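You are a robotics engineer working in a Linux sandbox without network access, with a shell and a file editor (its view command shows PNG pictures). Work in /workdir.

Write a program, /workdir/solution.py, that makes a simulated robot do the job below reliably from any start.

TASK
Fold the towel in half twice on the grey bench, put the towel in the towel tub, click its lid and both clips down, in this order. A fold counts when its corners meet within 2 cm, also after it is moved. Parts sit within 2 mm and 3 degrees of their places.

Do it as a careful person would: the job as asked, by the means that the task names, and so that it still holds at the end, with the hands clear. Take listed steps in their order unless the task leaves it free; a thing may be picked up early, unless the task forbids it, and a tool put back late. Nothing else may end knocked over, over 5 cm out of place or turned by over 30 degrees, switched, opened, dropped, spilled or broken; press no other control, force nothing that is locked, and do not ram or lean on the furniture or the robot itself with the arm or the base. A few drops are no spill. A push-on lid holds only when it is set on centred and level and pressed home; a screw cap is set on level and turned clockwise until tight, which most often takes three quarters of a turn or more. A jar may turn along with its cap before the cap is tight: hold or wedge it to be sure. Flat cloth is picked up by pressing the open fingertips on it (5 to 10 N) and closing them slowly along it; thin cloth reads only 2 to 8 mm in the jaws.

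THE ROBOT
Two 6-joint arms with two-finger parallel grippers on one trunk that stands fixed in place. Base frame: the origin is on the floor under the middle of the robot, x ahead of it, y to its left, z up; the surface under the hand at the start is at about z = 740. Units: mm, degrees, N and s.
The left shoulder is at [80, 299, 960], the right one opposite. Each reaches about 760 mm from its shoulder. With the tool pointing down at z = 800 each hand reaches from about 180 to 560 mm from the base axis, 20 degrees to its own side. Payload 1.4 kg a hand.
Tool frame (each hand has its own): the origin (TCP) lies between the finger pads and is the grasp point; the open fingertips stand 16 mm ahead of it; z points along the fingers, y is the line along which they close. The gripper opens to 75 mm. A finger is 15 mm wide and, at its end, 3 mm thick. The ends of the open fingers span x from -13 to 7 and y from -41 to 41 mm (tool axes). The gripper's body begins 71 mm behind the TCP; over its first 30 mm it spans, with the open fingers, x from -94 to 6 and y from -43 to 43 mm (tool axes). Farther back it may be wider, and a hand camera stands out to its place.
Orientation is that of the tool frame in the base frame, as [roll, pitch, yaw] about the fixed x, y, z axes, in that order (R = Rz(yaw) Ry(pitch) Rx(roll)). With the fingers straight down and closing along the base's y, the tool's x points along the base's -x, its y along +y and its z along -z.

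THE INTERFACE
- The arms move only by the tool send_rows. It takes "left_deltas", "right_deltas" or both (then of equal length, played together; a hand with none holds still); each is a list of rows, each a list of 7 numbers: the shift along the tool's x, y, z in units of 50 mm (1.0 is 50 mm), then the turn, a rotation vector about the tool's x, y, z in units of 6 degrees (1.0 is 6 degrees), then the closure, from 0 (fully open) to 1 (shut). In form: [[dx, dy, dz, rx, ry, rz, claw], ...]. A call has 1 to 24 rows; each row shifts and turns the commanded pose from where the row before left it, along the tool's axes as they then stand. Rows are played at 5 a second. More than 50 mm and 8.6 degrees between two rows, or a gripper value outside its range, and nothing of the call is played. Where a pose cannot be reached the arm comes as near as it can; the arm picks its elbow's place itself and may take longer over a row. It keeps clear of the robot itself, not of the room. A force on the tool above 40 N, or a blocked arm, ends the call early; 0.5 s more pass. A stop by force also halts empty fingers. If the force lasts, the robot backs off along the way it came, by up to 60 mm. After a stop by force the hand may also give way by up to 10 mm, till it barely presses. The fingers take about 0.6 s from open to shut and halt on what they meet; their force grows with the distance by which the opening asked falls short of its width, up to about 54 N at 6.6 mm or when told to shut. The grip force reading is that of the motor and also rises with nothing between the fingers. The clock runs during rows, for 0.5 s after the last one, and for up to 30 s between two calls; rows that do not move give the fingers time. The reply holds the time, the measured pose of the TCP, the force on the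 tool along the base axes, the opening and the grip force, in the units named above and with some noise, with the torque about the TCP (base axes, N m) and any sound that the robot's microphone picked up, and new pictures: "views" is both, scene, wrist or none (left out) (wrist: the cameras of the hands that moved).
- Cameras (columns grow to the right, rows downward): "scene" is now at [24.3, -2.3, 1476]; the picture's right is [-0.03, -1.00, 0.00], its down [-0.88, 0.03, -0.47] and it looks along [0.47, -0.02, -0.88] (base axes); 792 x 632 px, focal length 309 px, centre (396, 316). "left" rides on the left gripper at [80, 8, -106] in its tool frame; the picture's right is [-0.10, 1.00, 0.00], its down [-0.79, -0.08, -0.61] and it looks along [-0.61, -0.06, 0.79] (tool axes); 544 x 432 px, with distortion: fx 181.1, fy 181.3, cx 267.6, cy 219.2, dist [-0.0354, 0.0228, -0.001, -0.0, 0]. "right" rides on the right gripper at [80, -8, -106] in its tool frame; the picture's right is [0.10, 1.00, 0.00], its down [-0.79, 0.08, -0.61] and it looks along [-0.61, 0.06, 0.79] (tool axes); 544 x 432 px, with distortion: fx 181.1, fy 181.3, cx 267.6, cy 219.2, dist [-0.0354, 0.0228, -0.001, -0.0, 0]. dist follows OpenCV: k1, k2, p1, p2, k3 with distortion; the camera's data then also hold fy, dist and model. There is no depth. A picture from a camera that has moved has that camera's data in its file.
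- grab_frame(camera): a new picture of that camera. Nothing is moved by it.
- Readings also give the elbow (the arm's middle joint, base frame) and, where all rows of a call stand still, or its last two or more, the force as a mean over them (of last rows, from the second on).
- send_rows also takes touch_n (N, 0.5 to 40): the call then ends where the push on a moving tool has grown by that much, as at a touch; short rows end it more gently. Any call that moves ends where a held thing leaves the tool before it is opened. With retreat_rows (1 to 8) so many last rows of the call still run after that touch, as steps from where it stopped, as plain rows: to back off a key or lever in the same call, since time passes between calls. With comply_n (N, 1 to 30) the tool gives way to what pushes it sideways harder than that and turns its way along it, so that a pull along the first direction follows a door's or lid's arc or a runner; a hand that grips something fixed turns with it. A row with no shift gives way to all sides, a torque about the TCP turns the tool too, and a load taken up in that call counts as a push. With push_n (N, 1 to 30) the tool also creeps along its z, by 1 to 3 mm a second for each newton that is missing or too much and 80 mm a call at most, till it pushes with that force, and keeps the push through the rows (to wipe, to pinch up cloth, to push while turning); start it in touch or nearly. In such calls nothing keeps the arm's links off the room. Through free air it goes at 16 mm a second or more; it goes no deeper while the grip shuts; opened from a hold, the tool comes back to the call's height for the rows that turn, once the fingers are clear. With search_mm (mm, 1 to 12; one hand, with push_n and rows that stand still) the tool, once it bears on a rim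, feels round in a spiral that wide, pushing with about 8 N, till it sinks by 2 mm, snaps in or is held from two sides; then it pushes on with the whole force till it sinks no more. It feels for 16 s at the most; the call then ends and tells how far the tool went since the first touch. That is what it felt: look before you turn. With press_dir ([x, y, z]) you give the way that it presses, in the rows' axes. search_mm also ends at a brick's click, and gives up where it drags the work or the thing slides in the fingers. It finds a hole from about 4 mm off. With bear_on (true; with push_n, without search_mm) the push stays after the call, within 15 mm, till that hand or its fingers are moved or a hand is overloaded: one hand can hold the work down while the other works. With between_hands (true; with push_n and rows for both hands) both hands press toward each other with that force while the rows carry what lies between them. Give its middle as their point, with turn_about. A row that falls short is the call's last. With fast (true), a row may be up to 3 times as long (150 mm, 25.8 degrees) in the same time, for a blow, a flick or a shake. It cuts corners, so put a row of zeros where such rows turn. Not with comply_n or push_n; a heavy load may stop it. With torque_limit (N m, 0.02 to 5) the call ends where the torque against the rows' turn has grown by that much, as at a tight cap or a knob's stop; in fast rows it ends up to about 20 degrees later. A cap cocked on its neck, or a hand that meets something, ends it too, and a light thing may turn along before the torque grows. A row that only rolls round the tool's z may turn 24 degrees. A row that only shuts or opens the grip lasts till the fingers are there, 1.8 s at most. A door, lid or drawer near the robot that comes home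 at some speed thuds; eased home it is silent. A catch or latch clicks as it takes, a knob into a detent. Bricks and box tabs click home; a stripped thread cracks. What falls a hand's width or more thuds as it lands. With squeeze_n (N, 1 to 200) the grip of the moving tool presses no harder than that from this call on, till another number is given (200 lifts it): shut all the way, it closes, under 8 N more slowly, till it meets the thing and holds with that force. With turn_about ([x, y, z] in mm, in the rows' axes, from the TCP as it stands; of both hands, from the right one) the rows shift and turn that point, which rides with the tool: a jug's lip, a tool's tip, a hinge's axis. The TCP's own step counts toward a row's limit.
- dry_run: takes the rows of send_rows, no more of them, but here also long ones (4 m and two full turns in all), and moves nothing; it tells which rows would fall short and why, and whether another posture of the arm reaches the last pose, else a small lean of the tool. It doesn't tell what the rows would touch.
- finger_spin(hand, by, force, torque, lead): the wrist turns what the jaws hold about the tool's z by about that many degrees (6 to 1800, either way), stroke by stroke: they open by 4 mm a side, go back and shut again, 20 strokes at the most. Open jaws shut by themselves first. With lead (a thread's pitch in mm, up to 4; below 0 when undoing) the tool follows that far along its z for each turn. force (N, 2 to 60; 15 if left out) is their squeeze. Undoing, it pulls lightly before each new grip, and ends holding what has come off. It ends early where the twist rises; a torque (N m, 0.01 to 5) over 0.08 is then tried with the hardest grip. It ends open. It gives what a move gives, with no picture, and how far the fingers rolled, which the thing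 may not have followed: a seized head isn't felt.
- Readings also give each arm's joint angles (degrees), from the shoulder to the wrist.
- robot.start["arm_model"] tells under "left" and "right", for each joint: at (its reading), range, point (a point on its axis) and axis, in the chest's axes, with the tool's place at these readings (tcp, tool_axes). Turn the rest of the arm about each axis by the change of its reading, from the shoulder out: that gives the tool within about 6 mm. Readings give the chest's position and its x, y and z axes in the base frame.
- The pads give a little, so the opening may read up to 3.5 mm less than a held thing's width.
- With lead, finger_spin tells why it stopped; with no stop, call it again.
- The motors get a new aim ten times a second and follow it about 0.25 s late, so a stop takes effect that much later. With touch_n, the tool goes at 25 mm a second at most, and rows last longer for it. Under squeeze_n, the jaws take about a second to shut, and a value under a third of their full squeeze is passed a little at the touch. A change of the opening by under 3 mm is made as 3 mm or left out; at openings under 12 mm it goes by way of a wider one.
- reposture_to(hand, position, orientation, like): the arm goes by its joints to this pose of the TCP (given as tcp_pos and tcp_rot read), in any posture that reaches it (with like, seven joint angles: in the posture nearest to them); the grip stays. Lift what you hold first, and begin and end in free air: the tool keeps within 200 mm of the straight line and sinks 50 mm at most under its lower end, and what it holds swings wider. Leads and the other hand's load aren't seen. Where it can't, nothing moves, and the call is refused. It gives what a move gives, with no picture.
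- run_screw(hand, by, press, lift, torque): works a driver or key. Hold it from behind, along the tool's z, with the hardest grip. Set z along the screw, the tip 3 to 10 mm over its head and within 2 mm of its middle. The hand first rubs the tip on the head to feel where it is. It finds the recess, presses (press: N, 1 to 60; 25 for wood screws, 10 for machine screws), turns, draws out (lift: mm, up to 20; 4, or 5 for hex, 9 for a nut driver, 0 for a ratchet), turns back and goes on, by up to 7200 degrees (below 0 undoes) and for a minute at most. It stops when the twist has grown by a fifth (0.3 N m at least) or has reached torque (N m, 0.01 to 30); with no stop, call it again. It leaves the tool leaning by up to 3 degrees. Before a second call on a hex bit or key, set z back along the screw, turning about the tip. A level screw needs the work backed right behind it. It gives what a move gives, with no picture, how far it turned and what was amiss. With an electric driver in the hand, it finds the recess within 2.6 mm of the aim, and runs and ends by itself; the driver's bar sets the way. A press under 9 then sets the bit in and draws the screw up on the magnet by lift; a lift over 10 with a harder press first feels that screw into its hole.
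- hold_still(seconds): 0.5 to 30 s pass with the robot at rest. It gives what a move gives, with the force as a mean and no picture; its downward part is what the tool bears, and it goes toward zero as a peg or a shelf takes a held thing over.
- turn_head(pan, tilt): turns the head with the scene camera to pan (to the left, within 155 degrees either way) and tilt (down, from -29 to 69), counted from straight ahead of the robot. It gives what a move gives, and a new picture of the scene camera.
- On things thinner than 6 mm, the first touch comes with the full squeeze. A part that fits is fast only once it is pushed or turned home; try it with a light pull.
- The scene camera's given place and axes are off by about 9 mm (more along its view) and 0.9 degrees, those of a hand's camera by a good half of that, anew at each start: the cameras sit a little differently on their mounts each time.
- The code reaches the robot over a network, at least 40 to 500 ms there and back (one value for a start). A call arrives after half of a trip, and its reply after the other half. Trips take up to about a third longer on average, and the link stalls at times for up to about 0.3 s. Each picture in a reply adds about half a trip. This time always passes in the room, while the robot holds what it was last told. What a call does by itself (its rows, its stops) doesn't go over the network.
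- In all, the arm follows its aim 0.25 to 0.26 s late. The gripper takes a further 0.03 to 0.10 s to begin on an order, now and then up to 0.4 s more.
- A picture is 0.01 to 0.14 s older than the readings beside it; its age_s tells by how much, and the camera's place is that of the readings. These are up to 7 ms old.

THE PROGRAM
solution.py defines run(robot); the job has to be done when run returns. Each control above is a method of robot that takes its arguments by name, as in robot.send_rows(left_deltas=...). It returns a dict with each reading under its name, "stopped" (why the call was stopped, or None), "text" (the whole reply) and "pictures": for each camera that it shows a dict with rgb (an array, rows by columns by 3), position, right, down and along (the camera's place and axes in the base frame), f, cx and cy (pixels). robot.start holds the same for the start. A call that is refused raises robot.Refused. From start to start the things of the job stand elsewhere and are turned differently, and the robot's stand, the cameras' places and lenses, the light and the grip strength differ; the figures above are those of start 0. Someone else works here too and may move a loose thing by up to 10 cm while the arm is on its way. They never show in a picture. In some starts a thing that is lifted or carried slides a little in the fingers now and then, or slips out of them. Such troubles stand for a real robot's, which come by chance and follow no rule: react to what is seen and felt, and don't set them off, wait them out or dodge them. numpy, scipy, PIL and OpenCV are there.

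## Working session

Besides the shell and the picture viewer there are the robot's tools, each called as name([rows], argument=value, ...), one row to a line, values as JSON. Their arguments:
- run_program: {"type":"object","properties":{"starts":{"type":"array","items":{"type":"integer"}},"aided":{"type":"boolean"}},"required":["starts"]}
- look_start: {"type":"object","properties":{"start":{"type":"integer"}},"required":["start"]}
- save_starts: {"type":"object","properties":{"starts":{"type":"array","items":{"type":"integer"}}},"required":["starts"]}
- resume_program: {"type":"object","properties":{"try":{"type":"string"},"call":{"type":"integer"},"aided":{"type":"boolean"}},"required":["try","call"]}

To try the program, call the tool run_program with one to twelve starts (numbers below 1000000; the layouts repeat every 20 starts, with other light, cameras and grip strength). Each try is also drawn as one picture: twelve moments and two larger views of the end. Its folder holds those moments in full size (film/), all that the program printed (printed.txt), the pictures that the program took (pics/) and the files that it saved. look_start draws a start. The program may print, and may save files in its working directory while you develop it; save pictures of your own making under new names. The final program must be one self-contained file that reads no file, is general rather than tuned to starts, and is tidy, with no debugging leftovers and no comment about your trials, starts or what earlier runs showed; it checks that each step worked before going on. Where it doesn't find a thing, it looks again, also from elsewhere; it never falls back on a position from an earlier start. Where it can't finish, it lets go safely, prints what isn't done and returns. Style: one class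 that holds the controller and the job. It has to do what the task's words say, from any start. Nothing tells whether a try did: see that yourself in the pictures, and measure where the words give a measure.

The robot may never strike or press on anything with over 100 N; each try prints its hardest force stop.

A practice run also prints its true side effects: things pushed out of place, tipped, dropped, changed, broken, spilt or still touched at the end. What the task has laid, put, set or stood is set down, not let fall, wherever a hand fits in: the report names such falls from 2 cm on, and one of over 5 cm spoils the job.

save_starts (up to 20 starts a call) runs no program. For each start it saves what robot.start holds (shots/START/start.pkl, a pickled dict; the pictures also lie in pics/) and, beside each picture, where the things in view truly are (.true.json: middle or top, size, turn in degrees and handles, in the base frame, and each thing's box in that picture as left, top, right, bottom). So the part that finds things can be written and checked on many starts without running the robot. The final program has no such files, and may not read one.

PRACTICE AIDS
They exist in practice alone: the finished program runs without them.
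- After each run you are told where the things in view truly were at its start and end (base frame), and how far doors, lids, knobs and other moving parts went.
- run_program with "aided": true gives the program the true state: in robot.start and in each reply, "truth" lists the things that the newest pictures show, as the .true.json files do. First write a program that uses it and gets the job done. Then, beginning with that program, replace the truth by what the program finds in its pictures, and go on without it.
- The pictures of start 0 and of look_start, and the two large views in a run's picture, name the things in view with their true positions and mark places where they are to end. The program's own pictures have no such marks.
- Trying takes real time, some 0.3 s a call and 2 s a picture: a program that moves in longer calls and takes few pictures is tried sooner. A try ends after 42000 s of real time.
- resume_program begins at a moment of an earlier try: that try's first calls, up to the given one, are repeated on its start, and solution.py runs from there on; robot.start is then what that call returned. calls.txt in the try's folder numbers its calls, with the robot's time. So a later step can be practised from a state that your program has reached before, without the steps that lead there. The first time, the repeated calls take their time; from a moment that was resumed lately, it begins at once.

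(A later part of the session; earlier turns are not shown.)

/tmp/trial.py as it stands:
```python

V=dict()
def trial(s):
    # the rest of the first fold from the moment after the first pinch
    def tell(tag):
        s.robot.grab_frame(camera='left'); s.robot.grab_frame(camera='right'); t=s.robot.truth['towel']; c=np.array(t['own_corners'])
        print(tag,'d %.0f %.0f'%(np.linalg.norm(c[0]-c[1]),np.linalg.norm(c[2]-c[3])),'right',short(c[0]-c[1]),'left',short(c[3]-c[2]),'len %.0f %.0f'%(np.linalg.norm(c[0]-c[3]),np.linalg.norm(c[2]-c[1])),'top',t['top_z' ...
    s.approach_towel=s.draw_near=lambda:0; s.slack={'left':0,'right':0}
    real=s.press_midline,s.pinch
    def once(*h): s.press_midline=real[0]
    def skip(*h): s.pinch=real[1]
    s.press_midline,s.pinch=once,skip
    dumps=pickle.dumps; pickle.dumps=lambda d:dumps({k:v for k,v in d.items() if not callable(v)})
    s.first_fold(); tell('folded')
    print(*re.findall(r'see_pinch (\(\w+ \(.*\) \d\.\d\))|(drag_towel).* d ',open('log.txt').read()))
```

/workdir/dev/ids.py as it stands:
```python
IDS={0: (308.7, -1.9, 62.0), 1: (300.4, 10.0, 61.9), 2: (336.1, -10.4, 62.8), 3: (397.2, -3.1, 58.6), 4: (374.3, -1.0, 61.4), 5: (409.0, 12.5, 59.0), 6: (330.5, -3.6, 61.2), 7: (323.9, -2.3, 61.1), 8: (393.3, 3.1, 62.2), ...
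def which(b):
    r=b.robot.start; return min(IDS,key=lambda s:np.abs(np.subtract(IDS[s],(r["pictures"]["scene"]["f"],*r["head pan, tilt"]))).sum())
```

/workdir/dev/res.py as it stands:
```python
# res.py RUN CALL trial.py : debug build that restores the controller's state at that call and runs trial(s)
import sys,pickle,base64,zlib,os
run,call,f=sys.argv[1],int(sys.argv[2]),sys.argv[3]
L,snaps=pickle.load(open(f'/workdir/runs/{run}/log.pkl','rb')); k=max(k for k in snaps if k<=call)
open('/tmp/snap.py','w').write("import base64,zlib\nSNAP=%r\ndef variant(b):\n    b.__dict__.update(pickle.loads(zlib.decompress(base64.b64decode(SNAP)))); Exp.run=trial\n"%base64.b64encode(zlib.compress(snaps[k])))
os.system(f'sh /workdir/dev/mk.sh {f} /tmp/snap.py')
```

```bash
cd /workdir/dev; sed -n 1,400p job.py
```

```text
    # ---- Finding things ----

    def find_lid(self, view, height=0.0):
        outlines = self.outlines(view, "blue", height + 10)
        if not outlines or not 0.6 < area(outlines[0]) / (LID_SIZE[0] * LID_SIZE[1]) < 1.4:
            return False
        centre, _, yaw = cv2.minAreaRect(np.float32(outlines[0][:, :2]))
        cam, yellow = self.camera(view), tint(view["image"], "yellow").clip(0, 1)
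        clips = np.array([(side * x, y, 0) for side in (-1, 1) for x in range(110, 155, 4) for y in (-20, 0, 20)])
        yaw = max((yaw, yaw + 90), key=lambda a: sample(
            yellow, project(cam, clips @ turned(Z * a).T + over(centre, height + 12))).sum())
        self.suppose("lid", (*centre, height, 0, 0, yaw))
        return self.refine(view, ("lid",), (4, 2, 2))

    def find_closed_lid(self, view):
        return self.find_lid(view, SEAT)

    def find_tub(self, view):
        """Find the white tub by its thin pale rim, with a darker wall below it, away from the lid and the towel."""
        cell, half = 2.5, 64
        grey = cv2.GaussianBlur(view["image"].min(2), (0, 0), 0.6)
        soft = cv2.GaussianBlur(view["image"], (0, 0), 0.8)
        clear = cv2.dilate(np.maximum(tint(soft, "blue"), tint(soft, "green")), np.ones((7, 7))) < 1
        palest = np.clip((grey / cv2.dilate(grey + 1, np.ones((11, 11))) - 0.8) / 0.12, 0, 1) * (grey > 90) * clear
        thin = np.clip(grey - cv2.GaussianBlur(grey, (0, 0), 1.6), 0, 8) * palest
        grid = np.stack(np.broadcast_arrays(*np.ogrid[150:1000:cell, -450:750:cell], BENCH + TUB_HEIGHT), -1)
        rim, wall = project(self.camera(view), [grid, grid - Z * 20])
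        darker = 1 - sample(grey, wall) / (sample(grey, rim) + 1)
        plan = np.float32(sample(thin, rim) * np.clip(0.5 + 10 * darker, 0, 1))
        best, place = 1.2, None
        for yaw in np.arange(-45, 135, 2.0):
            ring = (rounded_rectangle(*TUB_RIM)[0] @ turned(Z * yaw).T)[:, 1::-1] / cell + half
            blank = np.zeros((2 * half + 1,) * 2, np.uint8)
            shape = cv2.polylines(blank, [np.int32(ring * 16)], True, 255, 1, cv2.LINE_AA, 4)
            shape = shape.astype(np.float32) / float(shape.sum())
            _, score, _, (j, i) = cv2.minMaxLoc(cv2.filter2D(plan, -1, shape - cv2.GaussianBlur(shape, (0, 0), 3)))
            if score > best:
                best, place = score, np.r_[grid[i, j, :2], yaw]
        if place is None:
            return False
        self.suppose("tub", place)
        return self.refine(view, ("tub",), (3, 2, 1.5), 0.58)

    def find_towel(self, view):
        """Keep the towel's outline in this picture, also as a landmark for the hands' cameras."""
        found = patches(view, "green")
        if not found:
            return False
        outline = ndimage.gaussian_filter1d(found[0].astype(float), 3, axis=0, mode="wrap")
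        chosen = np.linspace(1, len(outline) - 2, 90).astype(int)
        normals = unit(outline[chosen + 1] - outline[chosen - 1])[:, ::-1] * [-1, 1]
        pixels, good = colour_edges(view, outline[chosen], normals, 2, "green")
        self.tracing = view, pixels[good], normals[good]
        return good.sum() > 10

    def look_for(self, *things):
        """Find these things with the head's camera, turning the head where one is not seen."""
        ahead = np.array(self.robot.start["head pan, tilt"], float)
        for k, turn in enumerate(((0, 0), (20, -8), (-20, -8), (0, 6), (0, -16))):
            if k:
                pan, tilt = np.clip(ahead + turn, (-150, 0), (150, 68)).tolist()
                self.reply = self.robot.turn_head(pan=pan, tilt=tilt)
            view = self.view("scene")
            things = [name for name in things if not getattr(self, "find_" + name)(view)]
            if not things:
                return
        raise RuntimeError("cannot find the " + " or the ".join(things))

    def find_bench_end(self, view, near, reach, yaws):
        """Find the bench's right end, within reach of a point on its top, as a long line where the picture darkens."""
        cam, offsets = self.camera(view), np.arange(-10.0, reach)
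        soft = cv2.GaussianBlur(view["image"], (0, 0), 0.7)
        shade, bare = np.log(soft.min(2) + 10), np.float32(cv2.dilate(tint(soft, "green"), np.ones((7, 7))) < 1)
        best, bench = 0.06, None
        for yaw in yaws:
            grid = near + np.arange(-150, 200, 5)[:, None, None] * toward(yaw) + offsets[:, None] * toward(yaw - 90)
            pixels = project(cam, grid)
            drop = -ndimage.gaussian_filter1d(sample(shade, pixels), 1.2, axis=1, order=1)
            votes = np.sqrt(drop.clip(0)) * sample(bare, pixels) * in_picture(cam, pixels)
            (offset,), (strength,) = peak(votes.mean(0, keepdims=True), offsets, 3)
            if strength > best:
                beyond = max(0, (cam["p"] - near) @ toward(yaw - 90) - offset)
                side_face = beyond * BENCH_THICKNESS / (cam["p"][2] - BENCH)
                best, bench = strength, (near + toward(yaw - 90) * (offset - side_face), yaw)
        self.bench = bench or self.bench
        return bench is not None

    def spot(self, x, inset, height=0.0):
        """The point so far ahead of the robot and so far in from the bench's right end."""
        end, yaw = self.bench
        return over(end + toward(yaw) * (x - end[0]) + toward(yaw + 90) * inset, height)

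    def place_of(self, points):
        """The reverse of spot."""
        end, yaw = self.bench
        return (points - end) @ turned(Z * yaw) + X * end[0]

    def near_limit(self):
        """How near to the robot the fingertips may work; the bench reaches at least as near as the lid does."""
        return max(NEAREST, self.homes["lid"][0][0] - LID_SIZE[1] / 2)

    def lid_outline(self):
        """The places on the bench of the corners of the lid and of its open clips."""
        lid, R = self.lid_pose()
        corners = [(a * x, b * y, 0) for a in (-1, 1) for b in (-1, 1)
                   for x, y in (CLIP_END, np.array(LID_SIZE[:2]) / 2)]
        return self.place_of(corners @ R.T + lid)

    def see_towel(self, view, height=2.0):
        """All of the towel's outline that a picture shows; the fingertips' place where it shows none."""
        return np.concatenate(self.outlines(view, "green", height) or [[over(view["p"], height)]])

    def see_side(self, view, height=2.0):
        """The two corners of the towel on the camera's side of a hand, first the one toward the hand's y."""
        return corners_of(self.see_towel(view, height), heading(self.pose(view["name"])[1][:, 0]))[1:3]

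    def survey(self):
        """Find everything, and learn how the cameras and the arms are off from seeing it three ways."""
        first_views = [self.view(hand, self.robot.start["pictures"][hand]) for hand in HANDS]
        self.park(*HANDS)
        self.look_for("lid", "tub", "towel")
        for view in first_views:
            self.refine(view, ("lid", "towel"), (40, 25, 15, 8, 4, 2), 0.1)
        self.homes = dict(lid=self.lid_pose(), tub=self.tub_pose())

    # ---- The towel ----

    def press(self, **points):
        """Press the open fingertips on the cloth at these points."""
        self.move(15, **{hand: [dict(force=NO_FORCE), dict(p=over(self.aim[hand]["p"], 13)), dict(p=p + Z * 12),
                                dict(p=p + Z * 5), dict(p=p), dict(force=-Z * PINCH_FORCE)]
                         for hand, p in points.items()})

    def pinch(self, *hands):
        """Close the pressing fingertips in small steps, and from rest at the last, so that the cloth is not jerked."""
        widest = self.aim[hands[0]]["opening"]
        steps = np.linspace(widest, 0, int(widest / 3.3), endpoint=False)[1:]
        self.move(**{hand: [dict(p=self.aim[hand]["p"] + Z * 0.6 * (1 - k % 2), opening=opening)
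                            for k, opening in enumerate([*steps, steps[-1], steps[-1], 0])] for hand in hands})

    def pinch_place(self, hand):
        """Where on the towel's midline this hand pinches, and the midline's heading from there."""
        middle = self.sides[hand].mean(0)
        inward = heading(np.mean(list(self.sides.values()), (0, 1)) - middle)
        return over(middle + toward(inward) * self.insets[hand], 1), inward

    def hover(self, **rolls):
        """Bring these hands over their sides of the towel, so rolled. Gives their views."""
        goals = {}
        for hand, roll in rolls.items():
            p, inward = self.pinch_place(hand)
            yaw = min(inward + PINCH_SKEW, self.swing(hand, p) + WRIST_TURN - 2)
            goals[hand] = dict(self.waypoint(hand, p + Z * 50, yaw, 0, roll), opening=PINCH_OPENING)
        self.travel(**goals)
        return {hand: self.view(hand) for hand in rolls}

    def keep_side(self, view):
        """Keep the corners on a hand's side of the towel, and how much of its length lies in wrinkles there."""
        corners = self.sides[view["name"]] = self.see_side(view)
        along = heading(corners[0] - corners[1])
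        back, forth = extent(self.see_towel(view), corners.mean(0) - toward(along + 90) * PINCH_INSETS[0], along, 12)
        self.slack[view["name"]] = TOWEL[0] - np.fmax(forth - back, np.linalg.norm(corners[0] - corners[1]))

    def see_sides(self, **rolls):
        for view in self.hover(**rolls).values():
            self.keep_side(view)

    def approach_towel(self):
        """Bring the hands over the open towel, set their cameras by its outline, and find the bench's end."""
        for _ in range(3):
            corners = corners_of(self.see_towel(self.tracing[0]), 0)
            self.sides = {"right": corners[:2], "left": corners[2:]}
            if area(corners) > 0.75 * TOWEL[0] * TOWEL[1]:
                views = self.hover(left=0, right=0)
                if all(self.refine(view, ("towel",), (25, 15, 8, 4, 2), 0.15) for view in views.values()):
                    for view in views.values():
                        self.keep_side(view)
                    near, yaws = over(self.sides["right"].mean(0), 0), np.arange(-10, 10.1, 0.25)
                    if any(self.find_bench_end(view, near, 180, yaws) for view in (views["right"], self.tracing[0])):
                        return
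            self.park(*HANDS)
            self.look_for("towel")
        raise RuntimeError("the towel does not lie open near the bench's end")

    def drag_towel(self, hand, p, shift):
        """Drag the open towel under the fingertips from p by this shift, while the other hand makes room."""
        place, inward = self.pinch_place(hand)
        above = place + Z * 70
        R = self.attitude(hand, [above, p + Z * 70, p + shift + Z * 30], inward + 90 * SIDE[hand])
        paths = {other: dict(p=self.aim[other]["p"] + (-30, 140 * SIDE[other], 60)) for other in HANDS}
        paths[hand] = [dict(p=above, R=R, opening=FULL_OPENING), dict(p=p + Z * 70)]
        self.move(40, 8, hold=1, **paths)
        self.move(12, **{hand: [dict(p=p + Z * 10), dict(p=p), dict(force=-Z * 3),
                                dict(force=unit(shift) * 2.5 - Z * 3), dict(p=p + shift),
                                dict(force=NO_FORCE), dict(p=p + shift + Z * 30)]})
        self.move(40, **{hand: dict(p=above)})

    def draw_near(self):
        """Drag the towel by its near hem where it lies too far off."""
        near, far = np.mean([self.sides["right"], self.sides["left"][::-1]], 0)
        p = over(near + unit(far - near) * 25, 1)
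        stroke = min((near[0] + far[0]) / 2 - TOWEL_REACH, p[0] - self.near_limit())
        if stroke > 30:
            self.drag_towel("right", p - Y * 20, -X * stroke)
            self.sides = {hand: side - X * (stroke - 12) for hand, side in self.sides.items()}
            self.see_sides(left=0, right=0)

    def can_drag(self, hand, p):
        """Whether the hand reaches this point on the bench, with the arm clear of the robot's trunk."""
        return p[0] > NEAREST - 5 and abs(self.swing(hand, p)) < 58 and self.reaches(hand, p + Z * 70, facing(0, 40))

    def smooth(self, side):
        """Draw the wrinkles out of one side of the towel by dragging its far or its near hem outward.

        The towel trails toward that side, so the left one is steered clear of the lid and the tub."""
        (middle, inward), slack = self.pinch_place(side), self.slack[side]
        ahead, middle = toward(inward + 90 * SIDE[side]), middle + toward(inward) * 70
        for hand in sorted(HANDS, key=lambda hand: hand != side):
            for outward in (ahead, -ahead) if middle[0] < TOWEL_REACH + 20 else (-ahead, ahead):
                p, shift = middle + outward * ((TOWEL[0] - slack) / 2 - 25), outward * min(slack + 18, 50)
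                if self.can_drag(hand, p + shift):
                    self.drag_towel(hand, p, shift + toward(inward) * 8 * (side == "left"))
                    self.sides[side] += outward * 20
                    return
        raise RuntimeError(f"cannot reach the hems to smooth the towel's {side} side")

    def see_pinch(self, hand):
        """How long the towel is where the fingertips stand, how far along the hand's y its middle lies from them,
        and how deep a notch its side has there."""
        tip, view = self.pose(hand)[0], self.view(hand)
        height = tip[2] - BENCH - 1
        corners, outline = self.see_side(view, height), self.see_towel(view, height)
        along = heading(corners[0] - corners[1])
        back, forth = extent(outline, tip, along, 12)
        lanes, outward = tip + toward(along) * np.arange(-20, 21, 2)[:, None], toward(along + 90)
        hem = np.array([p + outward * extent(outline, p, along + 90, 4)[1] for p in lanes])
        hem = hem[np.isfinite(hem[:, 0])]
        behind_clip = tint(sample(view["image"], project(self.camera(view), hem + outward * 5)), "yellow") > 0.5
        return forth - back, (back + forth) / 2, max((corners.mean(0) - hem[~behind_clip]) @ outward, default=0)

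    def press_midline(self, *hands):
        """Press the fingertips on the towel's midline, and set them down anew where they are seen to be off it."""
        points = {hand: self.pinch_place(hand)[0] for hand in hands}
        for _ in range(4):
            if points:
                self.press(**points)
                seen = {hand: self.see_pinch(hand) for hand in points}
                points = {hand: over(points[hand] + self.aim[hand]["R"][:, 1] * np.clip(off, -20, 20), 1)
                          for hand, (length, off, _) in seen.items() if abs(off) > 1.2 and abs(length - TOWEL[0]) < 35}

    def pinch_midline(self):
        """Pinch up the towel half way along its left and its right side, in pleats that run straight to the hem.

        A hand that gathers too much of one half has dragged it with the lower fingertip: it is rolled the other way.
        A pleat that draws a notch into the hem would form again, so it is pinched anew farther in or out."""
        rolls, free = dict(left=-0.6, right=0.0), list(HANDS)
        for attempt in range(8):
            for _ in range(3):
                side = max(free, key=self.slack.get)
                if self.slack[side] > 9:
                    for hand in set(HANDS) - set(free):
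                        self.release(hand, opening=55, lift=50)
                        free.append(hand)
                    self.smooth(side)
                    self.see_sides(**rolls)
            self.press_midline(*free)
            self.pinch(*free)
            for hand in list(free):
                length, off, notch = self.see_pinch(hand)
                rolls[hand] -= np.clip(np.nan_to_num(off) / 7, -1.1, 1.1) * 0.8 ** attempt
                if self.opening(hand) > PLEAT and length > TOWEL[0] - PINCH_OPENING - 4 and abs(off) < 4 + attempt / 4:
                    if notch < 15 + attempt:
                        free.remove(hand)
                    else:
                        self.insets[hand] = sum(PINCH_INSETS) - self.insets[hand]
            if not free:
                return
            self.release(*free, opening=55, lift=50)
            self.see_sides(**{hand: rolls[hand] for hand in free})
        raise RuntimeError("cannot pinch up the middle of the towel")

    def first_fold(self):
        """Lift the towel by its midline, so that its halves hang together, and lay it down as a strip."""
        self.approach_towel()
        self.draw_near()
        self.pinch_midline()
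        tips = {hand: self.place_of(self.pose(hand)[0]) for hand in HANDS}
        insets = {"right": self.insets["right"] + 1.5 - OVERHANG[2]}
        insets["left"] = insets["right"] + np.linalg.norm(tips["left"] - tips["right"])
        start = self.near_limit()

        def at(hand, x, height, inset=None):
            p = self.spot(x, insets[hand] if inset is None else inset, height)
            return self.waypoint(hand, p, self.bench[1] - 90 * SIDE[hand])

        self.move(20, hold=1, **{hand: [dict(force=NO_FORCE), at(hand, x, 90, inset), at(hand, x - 25, 150, inset),
                                        at(hand, start, 155)] for hand, (x, inset, _) in tips.items()})
        descent = (15, 133), (65, 108), (163, 10), (173, 8)
        self.move(14, **{hand: [at(hand, start + x, height) for x, height in descent] for hand in HANDS})
        self.move(15, hold=1, **{hand: [dict(opening=30), {}, at(hand, start + 203, 14), at(hand, start + 203, 60)]
                                 for hand in HANDS})
        self.layers, self.hems = 2, (np.array([start + 110, -OVERHANG[2], 0]), 0)
        self.park("left")
        self.see_folded()

    def see_folded(self):
        """Check the folded towel's size, and keep the place and turn of its hems. Gives the place of its middle."""
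        hems, expected = self.hems
        x, inset, _ = hems + toward(expected + 90) * 50
        lookout = self.waypoint("right", self.spot(x + 25, inset, 110), self.bench[1])
        self.travel(right=dict(lookout, opening=FULL_OPENING))
        view = self.view("right")
        self.find_bench_end(view, self.spot(x, 4), 20, [self.bench[1]])
        middle, turn, size = box_round(self.place_of(self.see_towel(view, 1.5 * self.layers)))
        turn = expected + 45 + wrapped(turn + 90 * (size[0] > size[1]) - expected - 45, 180)
        width, length = sorted(size)
        stagger = 0 if self.layers == 2 else length - PACKET_LENGTH
        self.hems = middle + toward(turn + 90) * (stagger - length / 2), turn
        droops = self.hems[0][1] < -10
        if abs(width - TOWEL[0] / 2) > 28 or not (0.6 if droops else 0.84) < length * self.layers / 2 / TOWEL[1] < 1.16:
            raise RuntimeError("the corners of the towel do not meet")
        return middle

    def slide_folded(self, start, end, first_yaw, last_yaw):
        """Slide the folded towel under the fingertips from one place to another, while the hand turns."""
        start, end = (self.spot(*place[:2], 1.5 * self.layers) for place in (start, end))
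        way = [dict(p=p, R=facing(self.bench[1] + yaw))
               for p, yaw in zip(np.linspace(start, end, 3), np.linspace(first_yaw, last_yaw, 3))]
        drag = unit(end - start) * SLIDE_FORCE / 2 / (1 + abs(last_yaw - first_yaw) / 45)
        self.move(20, 8, right=[dict(way[0], p=start + Z * 50), dict(p=start + Z * 15)])
        self.move(8, right=[way[0], dict(force=-Z * SLIDE_FORCE), dict(force=drag - Z * SLIDE_FORCE), *way[1:], {},
                            dict(force=NO_FORCE), dict(p=end + Z * 24)])

    def slide_to_edge(self, overhang):
        """Slide the folded towel until its hems, on average, overhang the bench's end so far, and square to it."""
        for _ in range(3):
            hems, turn = self.hems
            if abs(hems[1] + overhang) < 3.5 and abs(turn) < 4:
                return
            behind = max(overhang, -hems[1]) + FULL_OPENING / 2 + 16
            self.slide_folded(hems + toward(turn + 90) * behind - X * 5, (hems[0] - 5, behind - overhang + 1), turn, 0)
            self.see_folded()

    def hem_way(self, *places, turn=0.0):
        """Waypoints for the hand that holds the hems, from places on the bench with a height and a roll each."""
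        return [self.waypoint("right", self.spot(x, inset, height), self.bench[1] + turn, self.hem_tilt, roll)
                for x, inset, height, roll in places]

    def take_hems(self):
        """Grip all layers by their faces where they overhang the bench, and lift them a little.

        Too thin a grip means too little overhang; too thick a one, crumpled hems or the bench's edge in the jaws.
        Gives how far ahead the hand is, and where it holds, from the middle of the hems."""
        overhang, inset, (thinnest, thickest) = OVERHANG[self.layers], -4.0, THICKNESS[self.layers]

        def holds_all():
            return thinnest < self.opening("right") < thickest

        for height in (2, 0, -2, 2, 0):
            self.slide_to_edge(overhang)
            hems, turn = self.hems
            x, yaw = hems[0] + HEM_GRIP[self.layers], self.bench[1] + turn
            p, outside = self.spot(x, inset, height), self.spot(x, -37, height)
            R = self.attitude("right", [p, outside], yaw, 15, 55)
            self.move(35, 8, right=[dict(p=outside + Z * 60, R=R, opening=FULL_OPENING), dict(p=outside)])
            closing = [dict(p=p - Z * opening / 30, opening=opening) for opening in (60, 48, 36, 24)]
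            self.move(10, right=[dict(p=p - Z * 2), {}, *closing])
            self.move(hold=4, squeeze=HEM_SQUEEZE, right=dict(opening=0))
            hold = (self.place_of(self.pose("right")[0]) - hems) @ turned(Z * turn)
            self.hem_tilt = np.degrees(np.arcsin(R[:, 2] @ toward(yaw)))
            if holds_all() and self.move(18, right=self.hem_way((x, 0, 25, 50))) and holds_all():
                return x, hold[:2]
            overhang, inset = np.add((-hems[1], inset), (4, 0.5) if self.opening("right") < thickest else (-4, -3))
            self.move(10, right=[dict(p=p + Z * 4, R=R), dict(opening=30), {}, dict(p=outside)])
            self.see_folded()
        raise RuntimeError("cannot grip all layers of the folded towel")

    def carry_hems(self, way, step=16, hold=0):
        if self.opening("right") < EMPTY or not self.move(step, hold=hold, right=way):
            raise RuntimeError("the towel slipped from the fingers")

    def second_fold(self):
        """Lift the strip's right end, which draws its left end near, and lay the one on the other.

        The held end is first set down beyond the other, where it shows how far it reaches from the fingers."""
        x, (ahead, depth) = self.take_hems()
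        hanging = self.hem_way((x, 0, 200, 10), (x, 45, 165, 0))
        self.carry_hems(self.hem_way((x, 12, 80, 30), (x, 5, 160, 15)) + hanging, hold=1)
        outline = self.place_of(self.see_towel(self.view("right")))
        middle, turn, size = box_round(outline[outline[:, 1] > outline[:, 1].max() - 80])
        axes, goal = turned(Z * turn), np.array([ahead, size[1] / 2 - depth, 0])

        def way(shift, *places):
            return self.hem_way(*[(*(middle + axes @ (goal + shift + Y * along))[:2], height, roll)
                                  for along, height, roll in places], turn=turn)

        def see_corner():
            outline = (self.place_of(self.see_towel(self.view("right"), 4)) - middle) @ axes
            end = extent(outline, -X * 68, 90, 60)[1]
```

```bash
cd /workdir/dev; sed -n 400,700p job.py; cat mk.sh; cat v1.py
```

```text
            end = extent(outline, -X * 68, 90, 60)[1]
            return np.array([extent(outline, Y * (end - 5), 0, 10)[0], end, 0])

        approach = (-95, 135, -15), (-45, 90, -28), (-34, 68, -30)
        landing = (-14, 42, -30), (-5, 24, -26), (0, 13, -20)
        self.carry_hems(way(Y * 18, *approach, *landing), hold=1)
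        reach = see_corner() - Y * 18 - X * RAISED_CORNER
        self.carry_hems(way(0, (-15, 70, -30), (-95, 160, -15)) + hanging + way(Y * -6, *approach), hold=1)
        shift = np.clip(np.nan_to_num(see_corner() - reach), (-5, -14, 0), (7, 16, 0)) - Y * LAYER_CREEP
        self.carry_hems(way(shift, *landing), hold=1)
        self.move(16, right=[dict(opening=16), dict(opening=30), {}, *way(shift, (8, 30, -20), (14, 60, -20))])
        self.layers, self.hems = 4, (middle + axes @ (goal + Y * depth), turn + 180)

    def turn_packet(self):
        """Turn the twice folded towel half round, so that its hems come to the bench's end."""
        for _ in range(4):
            middle, turn = self.see_folded(), self.hems[1]
            if abs(turn) < 15:
                return
            self.slide_folded(middle, (middle[0], PACKET_LENGTH / 2 - OVERHANG[4]), 10 + turn / 2, 10 - turn / 2)
            self.hems = np.array([middle[0], -OVERHANG[4], 0]), 0
        raise RuntimeError("cannot turn the folded towel")

    def take_packet(self):
        """Take up the twice folded towel by its hems, and let it hang."""
        x, (_, depth) = self.take_hems()
        self.drape = PACKET_LENGTH - depth
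        self.carry_hems(self.hem_way((x, 22, 80, 25), (x, 90, 155, 0),
                                     (x, 120, self.drape + 30, 0), (x, 90, self.drape + 85, 0)))

    def look_past_packet(self):
        """Take the hanging towel aside, and find the tub anew."""
        self.move(22, 6, hold=1, right=self.hem_way((TOWEL_REACH, -40, self.drape + 85, 0)))
        self.look_for("tub")

    def lay_packet(self):
        """Set the hanging towel's fold down at one end of the tub and draw the rest down toward the other.

        The hand leans well over as the fold lands, since a bend at the fingers shifts one half along the other."""

        def at(along, height, lean):
            rim, R = self.tub_pose()
            yaw = wrapped(heading(R[:, 1]) - 45, 180) + 45
            p = over(rim + toward(yaw - 90) * along + toward(yaw) * (HEM_GRIP[4] - 5), height)
            return dict(p=p, R=facing(yaw, self.hem_tilt, -lean))

        drape, end = self.drape, 105 - self.drape
        self.move(22, 6, hold=2, right=at(55, drape + 85, 12))
        if not self.refine(self.view("scene"), ("tub",), (3, 2, 1.5), 0.35):
            self.look_past_packet()
            self.move(22, 6, hold=2, right=at(55, drape + 85, 12))
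        self.carry_hems([at(56, drape + 42, 36), at(92, drape + 18, 45), at(90, drape + 6, 45), at(35, drape - 30, 44),
                         at(end + 40, 80, 37), at(end + 11, 40, 34), at(end + 4, 24, 28), at(end, 13, 20)], 14)
        self.move(12, right=[dict(opening=16), dict(opening=30), {},
                             at(end - 8, 30, 20), at(end - 14, 60, 20), at(end - 14, 100, 20)])

    # ---- The tub ----

    def take_tub(self):
        """Grip the tub's left wall."""

        def at_wall(height, inward=0):
            rim, R = self.tub_pose()
            yaw = wrapped(heading(R[:, 0]), 90)
            half = np.abs(toward(yaw + 90) @ R[:, :2]) @ TUB_RIM[:2] / 2
            p = rim + toward(yaw + 90) * half - toward(yaw) * 30 - Z * 24
            return dict(p=p + Z * height - toward(yaw + 90) * inward,
                        R=self.attitude("left", [p, p + Z * 100], yaw, 15))

        for _ in range(4):
            self.travel(left=dict(at_wall(100, 60), opening=45))
            if self.refine(self.view("left"), ("tub",), (14, 8, 4, 2), 0.35):
                self.move(20, hold=1, left=[at_wall(50), at_wall(10), at_wall(0), {}, dict(opening=0)])
                if EMPTY < self.opening("left") < 10:
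                    return
            self.release("left")
            self.park("left")
            self.look_for("tub", "lid")
        raise RuntimeError("cannot grip the tub")

    def fetch_tub(self):
        """Slide the held tub round the lid to where both hands reach it."""
        (rim, R), (tip, hand_R), taken = self.tub_pose(), self.pose("left"), self.lid_outline()
        turn = turned(Z * wrapped(self.bench[1] - heading(R[:, 0]), 90))
        half = np.abs(turned(Z * -self.bench[1]) @ turn @ R)[:2, :2] @ (CLIP_PIVOT[0], TUB_RIM[1] / 2 + 2)
        x, inset, _ = self.place_of(rim)
        lane = max(x - 8, min(x + 8, taken[:, 0].max() + half[0] + 8))
        goal = (max(380, self.homes["lid"][0][0] + 10),
                max(half[1] + 10, min(taken[:, 1].min() - half[1] - 20, self.place_of(Y * -60)[1])))
        self.move(18, 4, hold=1, left=[dict(p=self.spot(*place, TUB_HEIGHT) + turn @ (tip - rim), R=turn @ hand_R)
                                       for place in ((lane, inset - 50), (lane, goal[1]), goal)])
        new_tip, new_R = self.pose("left")
        turn = turned(Z * turn_of(new_R @ hand_R.T)[2])
        self.suppose("tub", (*(new_tip + turn @ (rim - tip))[:2], heading(turn @ R[:, 0])), (8, 8, 4))
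        self.release("left", opening=30, lift=100)
        seen = self.refine(self.view("left"), ("tub",), (18, 10, 4, 2), 0.3)
        self.park("left")
        if not (seen and self.refine(self.view("scene"), ("tub",), (3, 2, 1.5), 0.35)):
            self.look_past_packet()

    def pack(self):
        """Put the folded towel in the tub."""
        self.turn_packet()
        self.slide_to_edge(OVERHANG[4])
        self.look_for("tub", "lid")
        self.take_tub()
        self.take_packet()
        self.fetch_tub()
        self.lay_packet()
        self.park("right")
        view = self.view("scene")
        self.suppose("tub", self.state[self.slots["tub"]], (6, 6, 3))
        if not self.refine(view, ("tub",), (4, 2, 1.5), 0.55):
            self.look_for("tub")
        rim, R = self.tub_pose()
        if not (np.abs((self.see_towel(view, 12) - rim) @ R)[:, :2] < np.array(TUB_RIM[:2]) / 2 + 8).all():
            raise RuntimeError("the towel does not lie inside the tub")

    # ---- The lid ----

    def lid_turn(self, R):
        """The turn, mostly none or a quarter to the left, that brings the lid in line with these axes."""
        return wrapped(heading(R[:, 0]) - heading(self.lid_pose()[1][:, 0]) - 45, 180) + 45

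    def take_handle(self, yaw, goal, goal_R):
        """Grip the lid's handle with the hand's heading nearest to yaw, tilted so that it can bring it to the goal."""
        there = self.attitude("left", [over(goal, SEAT + HANDLE_GRIP + 30)], yaw + self.lid_turn(goal_R), 20)
        tilt = np.degrees(np.arccos(-there[2, 2]))
        for height in (110, 0):
            lid, lid_R = self.lid_pose()
            quarters = round((yaw - heading(lid_R[:, 0])) / 90)
            p, R = lid + lid_R[:, 2] * HANDLE_GRIP, lid_R @ facing(90 * quarters, tilt)
            if height:
                self.travel(left=dict(p=p + Z * height, R=R, opening=FULL_OPENING if quarters % 2 else 45))
                if not self.refine(self.view("left"), ("lid",), (14, 8, 4, 2)):
                    return False
        self.move(20, left=[dict(p=p + Z * 35, R=R), dict(p=p + Z * 10), dict(p=p), {}, {}, dict(opening=0)])
        tip, R = self.pose("left")
        self.grip = R.T @ (lid - tip), R.T @ lid_R
        if self.opening("left") > 10 and self.see_held_lid("left"):
            return np.linalg.norm(self.grip[0]) < HANDLE_GRIP + 8
        return False

    def see_held_lid(self, *cameras):
        """Measure how the lid sits in the hand."""
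        tip, hand_R = self.pose("left")
        p, R = tip + hand_R @ self.grip[0], hand_R @ self.grip[1]
        yaw = heading(R[:, 0])
        self.suppose("lid", (*(p - Z * BENCH), *turn_of(R @ turned(-Z * yaw))[:2], yaw), (4, 4, 3, 2, 2, 2))
        shares = [self.refine(self.view(name), ("lid",), (4, 2, 2) if name == "scene" else (24, 14, 8, 4, 2), 0.15)
                  for name in cameras]
        p, R = self.lid_pose()
        self.grip, self.held = (hand_R.T @ (p - tip), hand_R.T @ R), (p, R, self.aim["left"])
        return any(shares)

    def carry_lid(self, p, R):
        """The waypoint that brings the held lid from where it was last seen to this pose."""
        lid, lid_R, aim = self.held
        return dict(p=p + R @ lid_R.T @ (aim["p"] - lid), R=R @ lid_R.T @ aim["R"])

    def set_lid(self):
        """Carry the held lid over the tub, centre it by sight, and press it on. True where it snapped home."""
        rim, R = self.tub_pose()
        seat, (lid, lid_R) = over(rim, SEAT), self.lid_pose()
        R = turned(Z * (heading(lid_R[:, 0]) + self.lid_turn(R)))
        if not self.move(20, 6, hold=2, left=[self.carry_lid(over(lid, SEAT + 35), turned(Z * heading(lid_R[:, 0]))),
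                                              self.carry_lid(seat + Z * 35, R), self.carry_lid(seat + Z * 25, R)]):
            return False
        for height in (17, 15):
            if not (self.see_held_lid("left", "scene")
                    and self.move(8, hold=1, left=self.carry_lid(seat + Z * height, R))):
                return False
        self.heard = ""
        self.move(4, left=[self.carry_lid(seat, R), dict(force=-Z * 2)])
        for radius in (6, 12):
            if "snap" not in self.heard:
                self.move(left=[self.carry_lid(seat + toward(angle) * radius, R) for angle in range(0, 400, 40)]
                          + [self.carry_lid(seat, R)])
        for force in (12, 25):
            self.move(left=dict(force=-Z * force))
            if "snap" in self.heard:
                break
        self.move(left=dict(force=-Z))
        return self.see_held_lid("left", "scene") and "snap" in self.heard

    def put_lid_on(self):
        for _ in range(6):
            rest = self.lid_pose()
            if self.take_handle(-90, *self.tub_pose()):
                if self.set_lid():
                    return
                if self.opening("left") > 10:
                    lid, R = self.lid_pose()
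                    self.move(20, 6, left=[self.carry_lid(over(lid, SEAT + 35), R),
                                           self.carry_lid(over(rest[0], SEAT + 35), rest[1]), self.carry_lid(*rest)])
            self.release("left")
            self.park("left")
            self.look_for("lid", "tub")
        raise RuntimeError("the lid does not snap onto the tub")

    def slide_tub(self, yaw, *places):
        """Slide the closed tub by its handle through these places, turning it to yaw on the way to the first."""
        R = turned(Z * yaw)
        self.move(14, 5, hold=1, left=[self.carry_lid(over(place, SEAT), R) for place in places])
        self.see_held_lid("left")
        self.release("left", lift=110)

    def see_closed_lid(self, hand):
        x, y, *_, yaw = self.state[self.slots["lid"]]
        self.suppose("lid", (x, y, SEAT, 0, 0, yaw), (8, 8, 0.1, 0.05, 0.05, 4))
        return self.refine(self.view(hand), ("lid",), (20, 10, 4, 2))

    def close_clip(self, hand, force):
        """Sweep the clip on this hand's side down with one fingertip, bear on the lid with the other, and squeeze.

        True where it clicked."""
        side, opening, lid = SIDE[hand], 58.0, self.lid_pose()[0]
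        lookout = self.waypoint(hand, lid + Y * side * 40 + Z * 130, self.bench[1], 20)
        self.travel(**{hand: dict(lookout, opening=opening)})
        if not self.see_closed_lid(hand):
            self.park(hand)
            self.look_for("closed_lid")
            return False
        lid, R = self.lid_pose()
        yaw, roll = wrapped(heading(R[:, 0]) + 90, 180), -30.0 * side
        outward = toward(yaw + 90 * side)
        pivot = lid + outward * CLIP_PIVOT[0] + Z * CLIP_PIVOT[1] - facing(yaw, 0, roll)[:, 1] * side * opening / 2
        points = [pivot + outward * out + Z * up for out, up in ((22, 55), (22, 15), (22, -4), (18, -15), (11, -23))]
        self.heard = ""
        self.move(30, 8, **{hand: [dict(p=points[0] + Z * 20, R=self.attitude(hand, points, yaw, 10, roll)),
                                   dict(p=points[0])]})
        self.move(6, squeeze=200, **{hand: [dict(p=p) for p in points[1:]] + [dict(force=-Z * force)]})
        for squeeze in (8, 14, 20, 26):
            if "click" not in self.heard:
                self.move(**{hand: [dict(opening=opening - squeeze, p=points[-1] + Z * 0.5 * (k % 2))
                                    for k in range(3)]})
        self.move(30, 8, **{hand: [dict(opening=opening + 10), {}, dict(force=NO_FORCE), dict(p=points[0] + Z * 40)]})
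        return "click" in self.heard

    def close_clips(self):
        """Bring the tub in front of the robot, with a clip to either side, and close them."""
        (lid, R), (x, y, _) = self.lid_pose(), self.homes["lid"][0]
        yaw = heading(R[:, 0])
        self.slide_tub(yaw + wrapped(self.bench[1] + 135 - yaw, 180) - 45, (max(410, x + 40), min(y - 50, 100)))
        self.see_closed_lid("left")
        for hand in HANDS:
            if not any(self.close_clip(hand, force) for force in (16, 20, 24, 28)):
                raise RuntimeError(f"the {hand} clip does not click down")
            self.park(hand)

    def return_tub(self):
        """Slide the closed tub back to where it stood, a finger's width short of the wall."""
        home, R = self.homes["tub"]
        home = home - toward(self.bench[1]) * 10
        for _ in range(3):
            if self.take_handle(-self.lid_turn(R), home, R):
                lid, lid_R = self.lid_pose()
                self.slide_tub(heading(lid_R[:, 0]) + self.lid_turn(R),
                               (home[0] - 70, lid[1]), (home[0] - 20, home[1]), home)
                return
            self.release("left")
            self.park("left")
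            self.look_for("closed_lid")
        raise RuntimeError("cannot grip the lid's handle")

    # ---- The job ----

    def give_up(self):
        """Set down whatever is held, let go, and take the hands away."""
        for hand in HANDS:
            try:
                if self.aim[hand]["opening"] == 0 and self.opening(hand) > EMPTY:
                    tip = self.pose(hand)[0]
                    self.move(15, **{hand: dict(p=over(tip, min(tip[2] - BENCH, 30)), force=NO_FORCE)})
                self.release(hand)
                self.park(hand)
            except (RuntimeError, self.robot.Refused) as trouble:
                print(f"The {hand} hand could not be taken away: {trouble}")

    def run(self):
        steps = [("find the things", self.survey), ("fold the towel once", self.first_fold),
                 ("fold it again", self.second_fold), ("put it in the tub", self.pack),
                 ("click the lid on", self.put_lid_on), ("click both clips down", self.close_clips),
                 ("slide the tub back", self.return_tub)]
        for k, (_, step) in enumerate(steps):
            try:
                step()
            except (RuntimeError, self.robot.Refused) as trouble:
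                print(f"Stopped: {trouble}. Not done: {', '.join(name for name, _ in steps[k:])}.")
                self.give_up()
                return
        self.park(*HANDS)
        print("The towel lies folded in the tub, and the lid and both clips are down.")


def run(robot):
    TowelPacker(robot).run()
cd /workdir/dev
if [ -z "$1" ]; then cat core.py job.py > ../solution.py; else cat core.py job.py dbg.py arm0.py ids.py $@ > ../solution.py; fi; python3 -m py_compile ../solution.py; date
def variant(b):
    Exp.EXTRA={'lay_packet':['right'],'second_fold':['right']}
    if STOP: Exp.put_lid_on=Exp.close_clips=Exp.return_tub=lambda s:0
STOP=0
```

```bash
cd /workdir/dev; python3 n2.py 088; cat off.py; cat res2.py; cat t_w2.py; sed -n 74,95p ../runs/088_start3135/calls.txt | cut -c1-150; ls ../runs/088_start3135/pics | tail -30
```

```text
start lie | F1 | folded spread (side out) | turned | in tub | end | grips z/opening | slides
2002 x |  8  8 |  8 (  1  -0) | 10 (  0   0) |  9 (  2   4) |  9 top 23 | 8/3.0 9/4.8 | 0 1 pinches 1
2003 x |  9  4 | 10 ( -4   1) | 11 ( -5   2) | 11 ( -3   6) | 10 top 19 | 8/3.0 9/4.8 | 1 1 pinches 1
3006 a |  5  7 |  8 (  1  -2) | 11 (  0   0) | 19 ( -2  14) | 19 top 22 | 8/2.4 5/2.7 9/5.1 | 0 2 pinches 1
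3049 x |  5  7 | 12 ( -0 -10) | 16 ( -1  -8) |  8 (  1  -2) |  7 top 29 | 1/2.7 2/15.3 7/4.4 | 0 2 pinches 3
3101 x |  8  8 | 10 ( -4  -3) | 11 ( -4  -0) | 11 ( -1   8) | 12 top 21 | 4/3.0 7/5.0 | 0 1 pinches 1
3108 a |  4  6 |  9 (  0  -6) | 13 ( -0  -4) |  8 ( -2   2) |  8 top 18 | 4/2.9 7/4.9 | 0 2 pinches 1
3114 a |  7  6 | 10 ( -2  -6) | 13 ( -2  -5) |  8 ( -3   5) |  8 top 19 | 6/2.8 8/4.8 | 0 1 pinches 1
3135 a | 11  5 | 14 ( -6  -6) | 16 ( -6  -5) | 14 ( -6   3) | 12 top 19 | -0/2.9 7/5.1 | 0 1 pinches 1
73085 a |  5  5 | 11 (  0  -8) | 15 (  0  -7) | 10 ( -2   4) | 10 top 19 | 6/3.1 8/4.8 | 0 2 pinches 1
73088 a |  7  6 |  7 ( -2   0) | 10 ( -2   2) | 12 ( -4   6) | 11 top 19 | 5/3.2 4/5.0 | 0 1 pinches 3
503063 x |  5  5 |  7 ( -0  -2) | 12 ( -2  -1) | 10 (  1   6) | 10 top 20 | 9/2.9 4/16.0 10/4.8 | 0 2 pinches 1
503077 x | 10  5 | 11 ( -4  -6) | 14 ( -4  -4) |  9 ( -3  -2) |  9 top 25 | -2/2.9 7/4.7 | 0 1 pinches 1
import pickle,numpy as np,sys,importlib.util
np.set_printoptions(precision=1,suppress=True,linewidth=200)
def load(path):
    sp=importlib.util.spec_from_file_location('sol',path); S=importlib.util.module_from_spec(sp); sp.loader.exec_module(S); return S
class Run:
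    def __init__(s,S,d):
        s.L,s.snaps=pickle.load(open(f'/workdir/runs/{d}/log.pkl','rb')); s.start=s.L[0][2]; s.Refused=Exception; s.b=S.TowelPacker(s)
    def at(s,i):
        s.b.reply=next(r for n,_,r in s.L[i::-1] if n!='grab_frame')
    def view(s,i,name=None):
        s.at(i); P=s.L[i][2]['pictures']; name=name or list(P)[0]; return s.b.view(name,P[name])
    def truth(s,i,name):
        return next(x for _,_,r in s.L[i::-1] for x in r.get('truth') or [] if x['name']==name and 'centre' in x)
    def corners(s,i): return np.array(s.truth(i,'towel')['own_corners'])
# res2.py trial.py 'dict(...)' RUN:CALL ... : like res.py for several moments, told apart by the robot's time
import sys,pickle,base64,zlib,os
S={}
for a in sys.argv[3:]:
    run,call=a.split(':'); call=int(call); b,s=run.split('/')
    L,snaps=pickle.load(open(f'/workdir/runs/{b}_start{s}/log.pkl','rb')); k=max(k for k in snaps if k<=call+(L[call+1][0]=="grab_frame"))
    S[(L[call][2]['t'],*L[call][2]['right_tcp_pos'])]=base64.b64encode(zlib.compress(snaps[k])); print(a,k)
open('/tmp/trial.py','w').write('\nV=%s\n'%sys.argv[2]+open(sys.argv[1]).read())
open('/tmp/snap.py','w').write("import base64,zlib\nSNAP=%r\ndef variant(b):\n    now=np.r_[b.robot.start['t'],b.robot.start['right_tcp_pos']]\n    b.__dict__.update(pickle.loads(zlib.decompress(base64.b64decode(SNAP[min(SNAP,key=lambda k:np.abs(now-k).sum())])))); Exp.run=trial\n"%S)
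os.system('sh /workdir/dev/mk.sh /tmp/trial.py /tmp/snap.py')
def trial(s):
    # the rest of the first fold from the moment after the first pinch
    def tell(tag):
        s.robot.grab_frame(camera='left'); s.robot.grab_frame(camera='right'); t=s.robot.truth['towel']; c=np.array(t['own_corners'])
        print(tag,'d %.0f %.0f'%(np.linalg.norm(c[0]-c[1]),np.linalg.norm(c[2]-c[3])),'right',short(c[0]-c[1]),'left',short(c[3]-c[2]),'len %.0f %.0f'%(np.linalg.norm(c[0]-c[3]),np.linalg.norm(c[2]-c[1])),'top',t['top_z'])
    s.approach_towel=s.draw_near=lambda:0; s.slack={'left':0,'right':0}
    real=s.press_midline,s.pinch
    def once(*h): s.press_midline=real[0]
    def skip(*h): s.pinch=real[1]
    s.press_midline,s.pinch=once,skip
    dumps=pickle.dumps; pickle.dumps=lambda d:dumps({k:v for k,v in d.items() if not callable(v)})
    s.first_fold(); tell('folded')
    print(*re.findall(r'see_pinch (\(\w+ \(.*\) \d\.\d\))|(drag_towel).* d ',open('log.txt').read()))
74 195.6 s send_rows
75 196.0 s grab_frame
76 199.4 s send_rows
77 199.8 s grab_frame
78 203.3 s send_rows
79 206.4 s send_rows
80 210.9 s send_rows
81 211.3 s grab_frame
82 213.9 s turn_head
83 214.5 s grab_frame
84 216.6 s turn_head
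85 217.1 s grab_frame
86 218.9 s turn_head
87 219.4 s grab_frame
88 221.2 s turn_head
89 221.8 s grab_frame
90 224.6 s send_rows
91 226.7 s send_rows
92 229.6 s send_rows
93 231.7 s send_rows
94 232.0 s grab_frame
090_right.json
090_right.png
093_right.json
093_right.png
095_scene.json
095_scene.png
097_left.json
097_left.png
099_left.json
099_left.png
104_scene.json
104_scene.png
105_scene.json
105_scene.png
106_scene.json
106_scene.png
107_scene.json
107_scene.png
108_scene.json
108_scene.png
109_scene.json
109_scene.png
110_scene.json
110_scene.png
111_scene.json
111_scene.png
112_scene.json
112_scene.png
117_scene.json
117_scene.png
```

```bash
cd /workdir/dev; cat dbg.py | head -120; grep -l "LOST" ../runs/*/log.txt | wc -l; grep -h "LOST" ../runs/0[5-8]*/log.txt | cut -c1-200; grep -l "LOST" ../runs/0[5-8]*/log.txt
```

```text
import pickle,time,builtins,traceback,sys
np.set_printoptions(precision=1,suppress=True,linewidth=200)
def log(*a):
    with open('log.txt','a') as f: builtins.print(*a,file=f)
def print(*a): log('PRINT',*a); builtins.print(*a)
def short(v):
    if isinstance(v,dict): return v.get('name') or '{'+' '.join(k+':'+short(x) for k,x in v.items())+'}'
    if isinstance(v,(tuple,list)): return '('+' '.join(map(short,v))+')'
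    if isinstance(v,np.ndarray): return short(v.tolist()) if v.size<13 else 'arr'
    if isinstance(v,(float,np.floating)): return '%.2f'%v if abs(v)<1 else '%.1f'%v if abs(v)<30 else '%.0f'%v
    return str(v)
class Rec:
    def __init__(s,r): s.r=r; s.start=dict(r.start); s.start.setdefault('arm_model',ARM0); s.Refused=r.Refused; s.log=[('start',{},s.start)]; s.truth={}; s.note(s.start)
    def note(s,r):
        for x in r.get('truth') or []: s.truth[x['name']]=x
    def __getattr__(s,n):
        def f(**k):
            r=getattr(s.r,n)(**k); s.log.append((n,k,r)); s.note(r)
            e=[l[:150].replace('; the commanded pose is now the measured one','').replace(', approached as far as the arm can','') for l in r['text'].split('\n') if not l.startswith(('left_','right_','chest','t:','head','stops so')) and 'joints allow' not in l]
            if any(e) and n!='grab_frame': log('   >>',len(s.log)-1,e)
            return r
        return f
class Exp(TowelPacker):
    EXTRA={}
    def __init__(s,robot):
        super().__init__(Rec(robot)); s.t0=time.time(); s.snaps={}; s.last={}
    def tell(s):
        T=s.robot.truth; o={}
        if 'towel' in T:
            c=np.array(T['towel']['own_corners']); d=lambda i,j:int(np.linalg.norm(c[i]-c[j]))
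            o['tw']='d %d %d %d %d x%d c0%s c3%s top %d'%(d(0,1),d(3,2),d(0,3),d(1,2),max(d(0,2),d(1,3)),short(c[0]),short(c[3]),T['towel']['top_z'])
        if 'towel tub' in T: t=T['towel tub']; o['tub']='tub'+short(t['centre']+[t['yaw'],t['tilt']])
        if all(k in T for k in('towel tub','blue tub lid','left tub clip','right tub clip')):
            l,a,c=[T[k] for k in('blue tub lid','left tub clip','right tub clip')]; m=(np.array(a['pivot'])+c['pivot'])/2; r=m-[*t['centre'][:2],799]
            o['lid']=('lid-tub'+short([*r,wrapped(l['yaw']-t['yaw'],180),l['tilt']]) if np.linalg.norm(r)<60 else 'lid'+short([*m,l['yaw'],l['tilt']]))+' clips %.0f %.0f'%(a['now'],c['now'])
        out=[v for k,v in o.items() if s.last.get(k)!=v]; s.last=o; return ' '.join(out)
    def move(s,*a,**k):
        r=super().move(*a,**k); f=sys._getframe(1); hs=[h for h in HANDS if h in k]
        while f.f_code.co_name in('travel','g','carry_hems'): f=f.f_back
        name=f.f_code.co_name
        for c in s.EXTRA.get(name,()): s.robot.grab_frame(camera=c)
        s.snaps[len(s.robot.log)-1]=pickle.dumps({k:v for k,v in s.__dict__.items() if k not in('robot','reply','snaps','tracing','t0','last')})
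        log('#%d t%.0f r%.0f %s'%(len(s.robot.log)-1,s.reply['t'],time.time()-s.t0,name),'' if r else 'LOST',*['%s%s e%.0f o%.1f'%(h[0],short(s.pose(h)[0]-Z*740),np.linalg.norm(s.pose(h)[0]-s.aim[h]['p']),s.opening(h)) for h in hs],'|',s.tell())
        return r
def wrap(n,show):
    def g(s,*a,**k):
        r=getattr(TowelPacker,n)(s,*a,**k); log('   ',n,show(s,a,r)); return r
    setattr(Exp,n,g)
wrap('refine',lambda s,a,r:short((a[0],a[1],r))+''.join(short(s.state[s.slots[t]]) for t in a[1] if t!='towel'))
wrap('see_pinch',lambda s,a,r:short((a[0],r,s.opening(a[0]))))
wrap('see_side',lambda s,a,r:short((a[0],np.linalg.norm(r[0]-r[1]))))
wrap('find_bench_end',lambda s,a,r:short(s.bench))
wrap('see_folded',lambda s,a,r:short(s.hems))
_box=box_round
def box_round(o):
    r=_box(o); log('    box',short(r)); return r
wrap('take_hems',lambda s,a,r:short(r))
wrap('take_packet',lambda s,a,r:short((s.drape,s.hem_tilt)))
def run(robot):
    b=Exp(robot)
    try:
        variant(b); b.run()
        if b.robot.truth: b.robot.grab_frame(camera='scene'); b.last={}; log('END',b.tell())
    except Exception as e: log(traceback.format_exc()); print('CRASH',repr(e)[:200])
    finally: b.save()
Exp.save=lambda s:pickle.dump((s.robot.log,s.snaps),open('log.pkl','wb'))
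13
#145 t358 r901 set_lid LOST l(262 76 103) e0 o0.0 | lid(259 116 750 -89 0) clips 98 98
#205 t535 r1494 slide_folded LOST r(596 -318 47) e0 o74.9 | d 53 5 51 99 x101 c0(524 -287 750) c3(526 -236 742) top 773
#82 t201 r406 set_lid LOST l(345 161 92) e0 o0.0 | lid(335 163 750 -87 0) clips 98 99
#78 t203 r732 set_lid LOST l(447 91 106) e0 o0.0 | d 8 4 4 12 x12 c0(379 -23.0 749) c3(379 -20.0 752) top 759 lid(428 144 781 -69 12) clips 98 99
#82 t192 r646 set_lid LOST l(384 323 101) e0 o0.0 | lid(380 328 750 -95 0) clips 98 98
../runs/052_start222/log.txt
../runs/053_start250/log.txt
../runs/078_start330/log.txt
../runs/088_start3135/log.txt
../runs/088_start73085/log.txt
```

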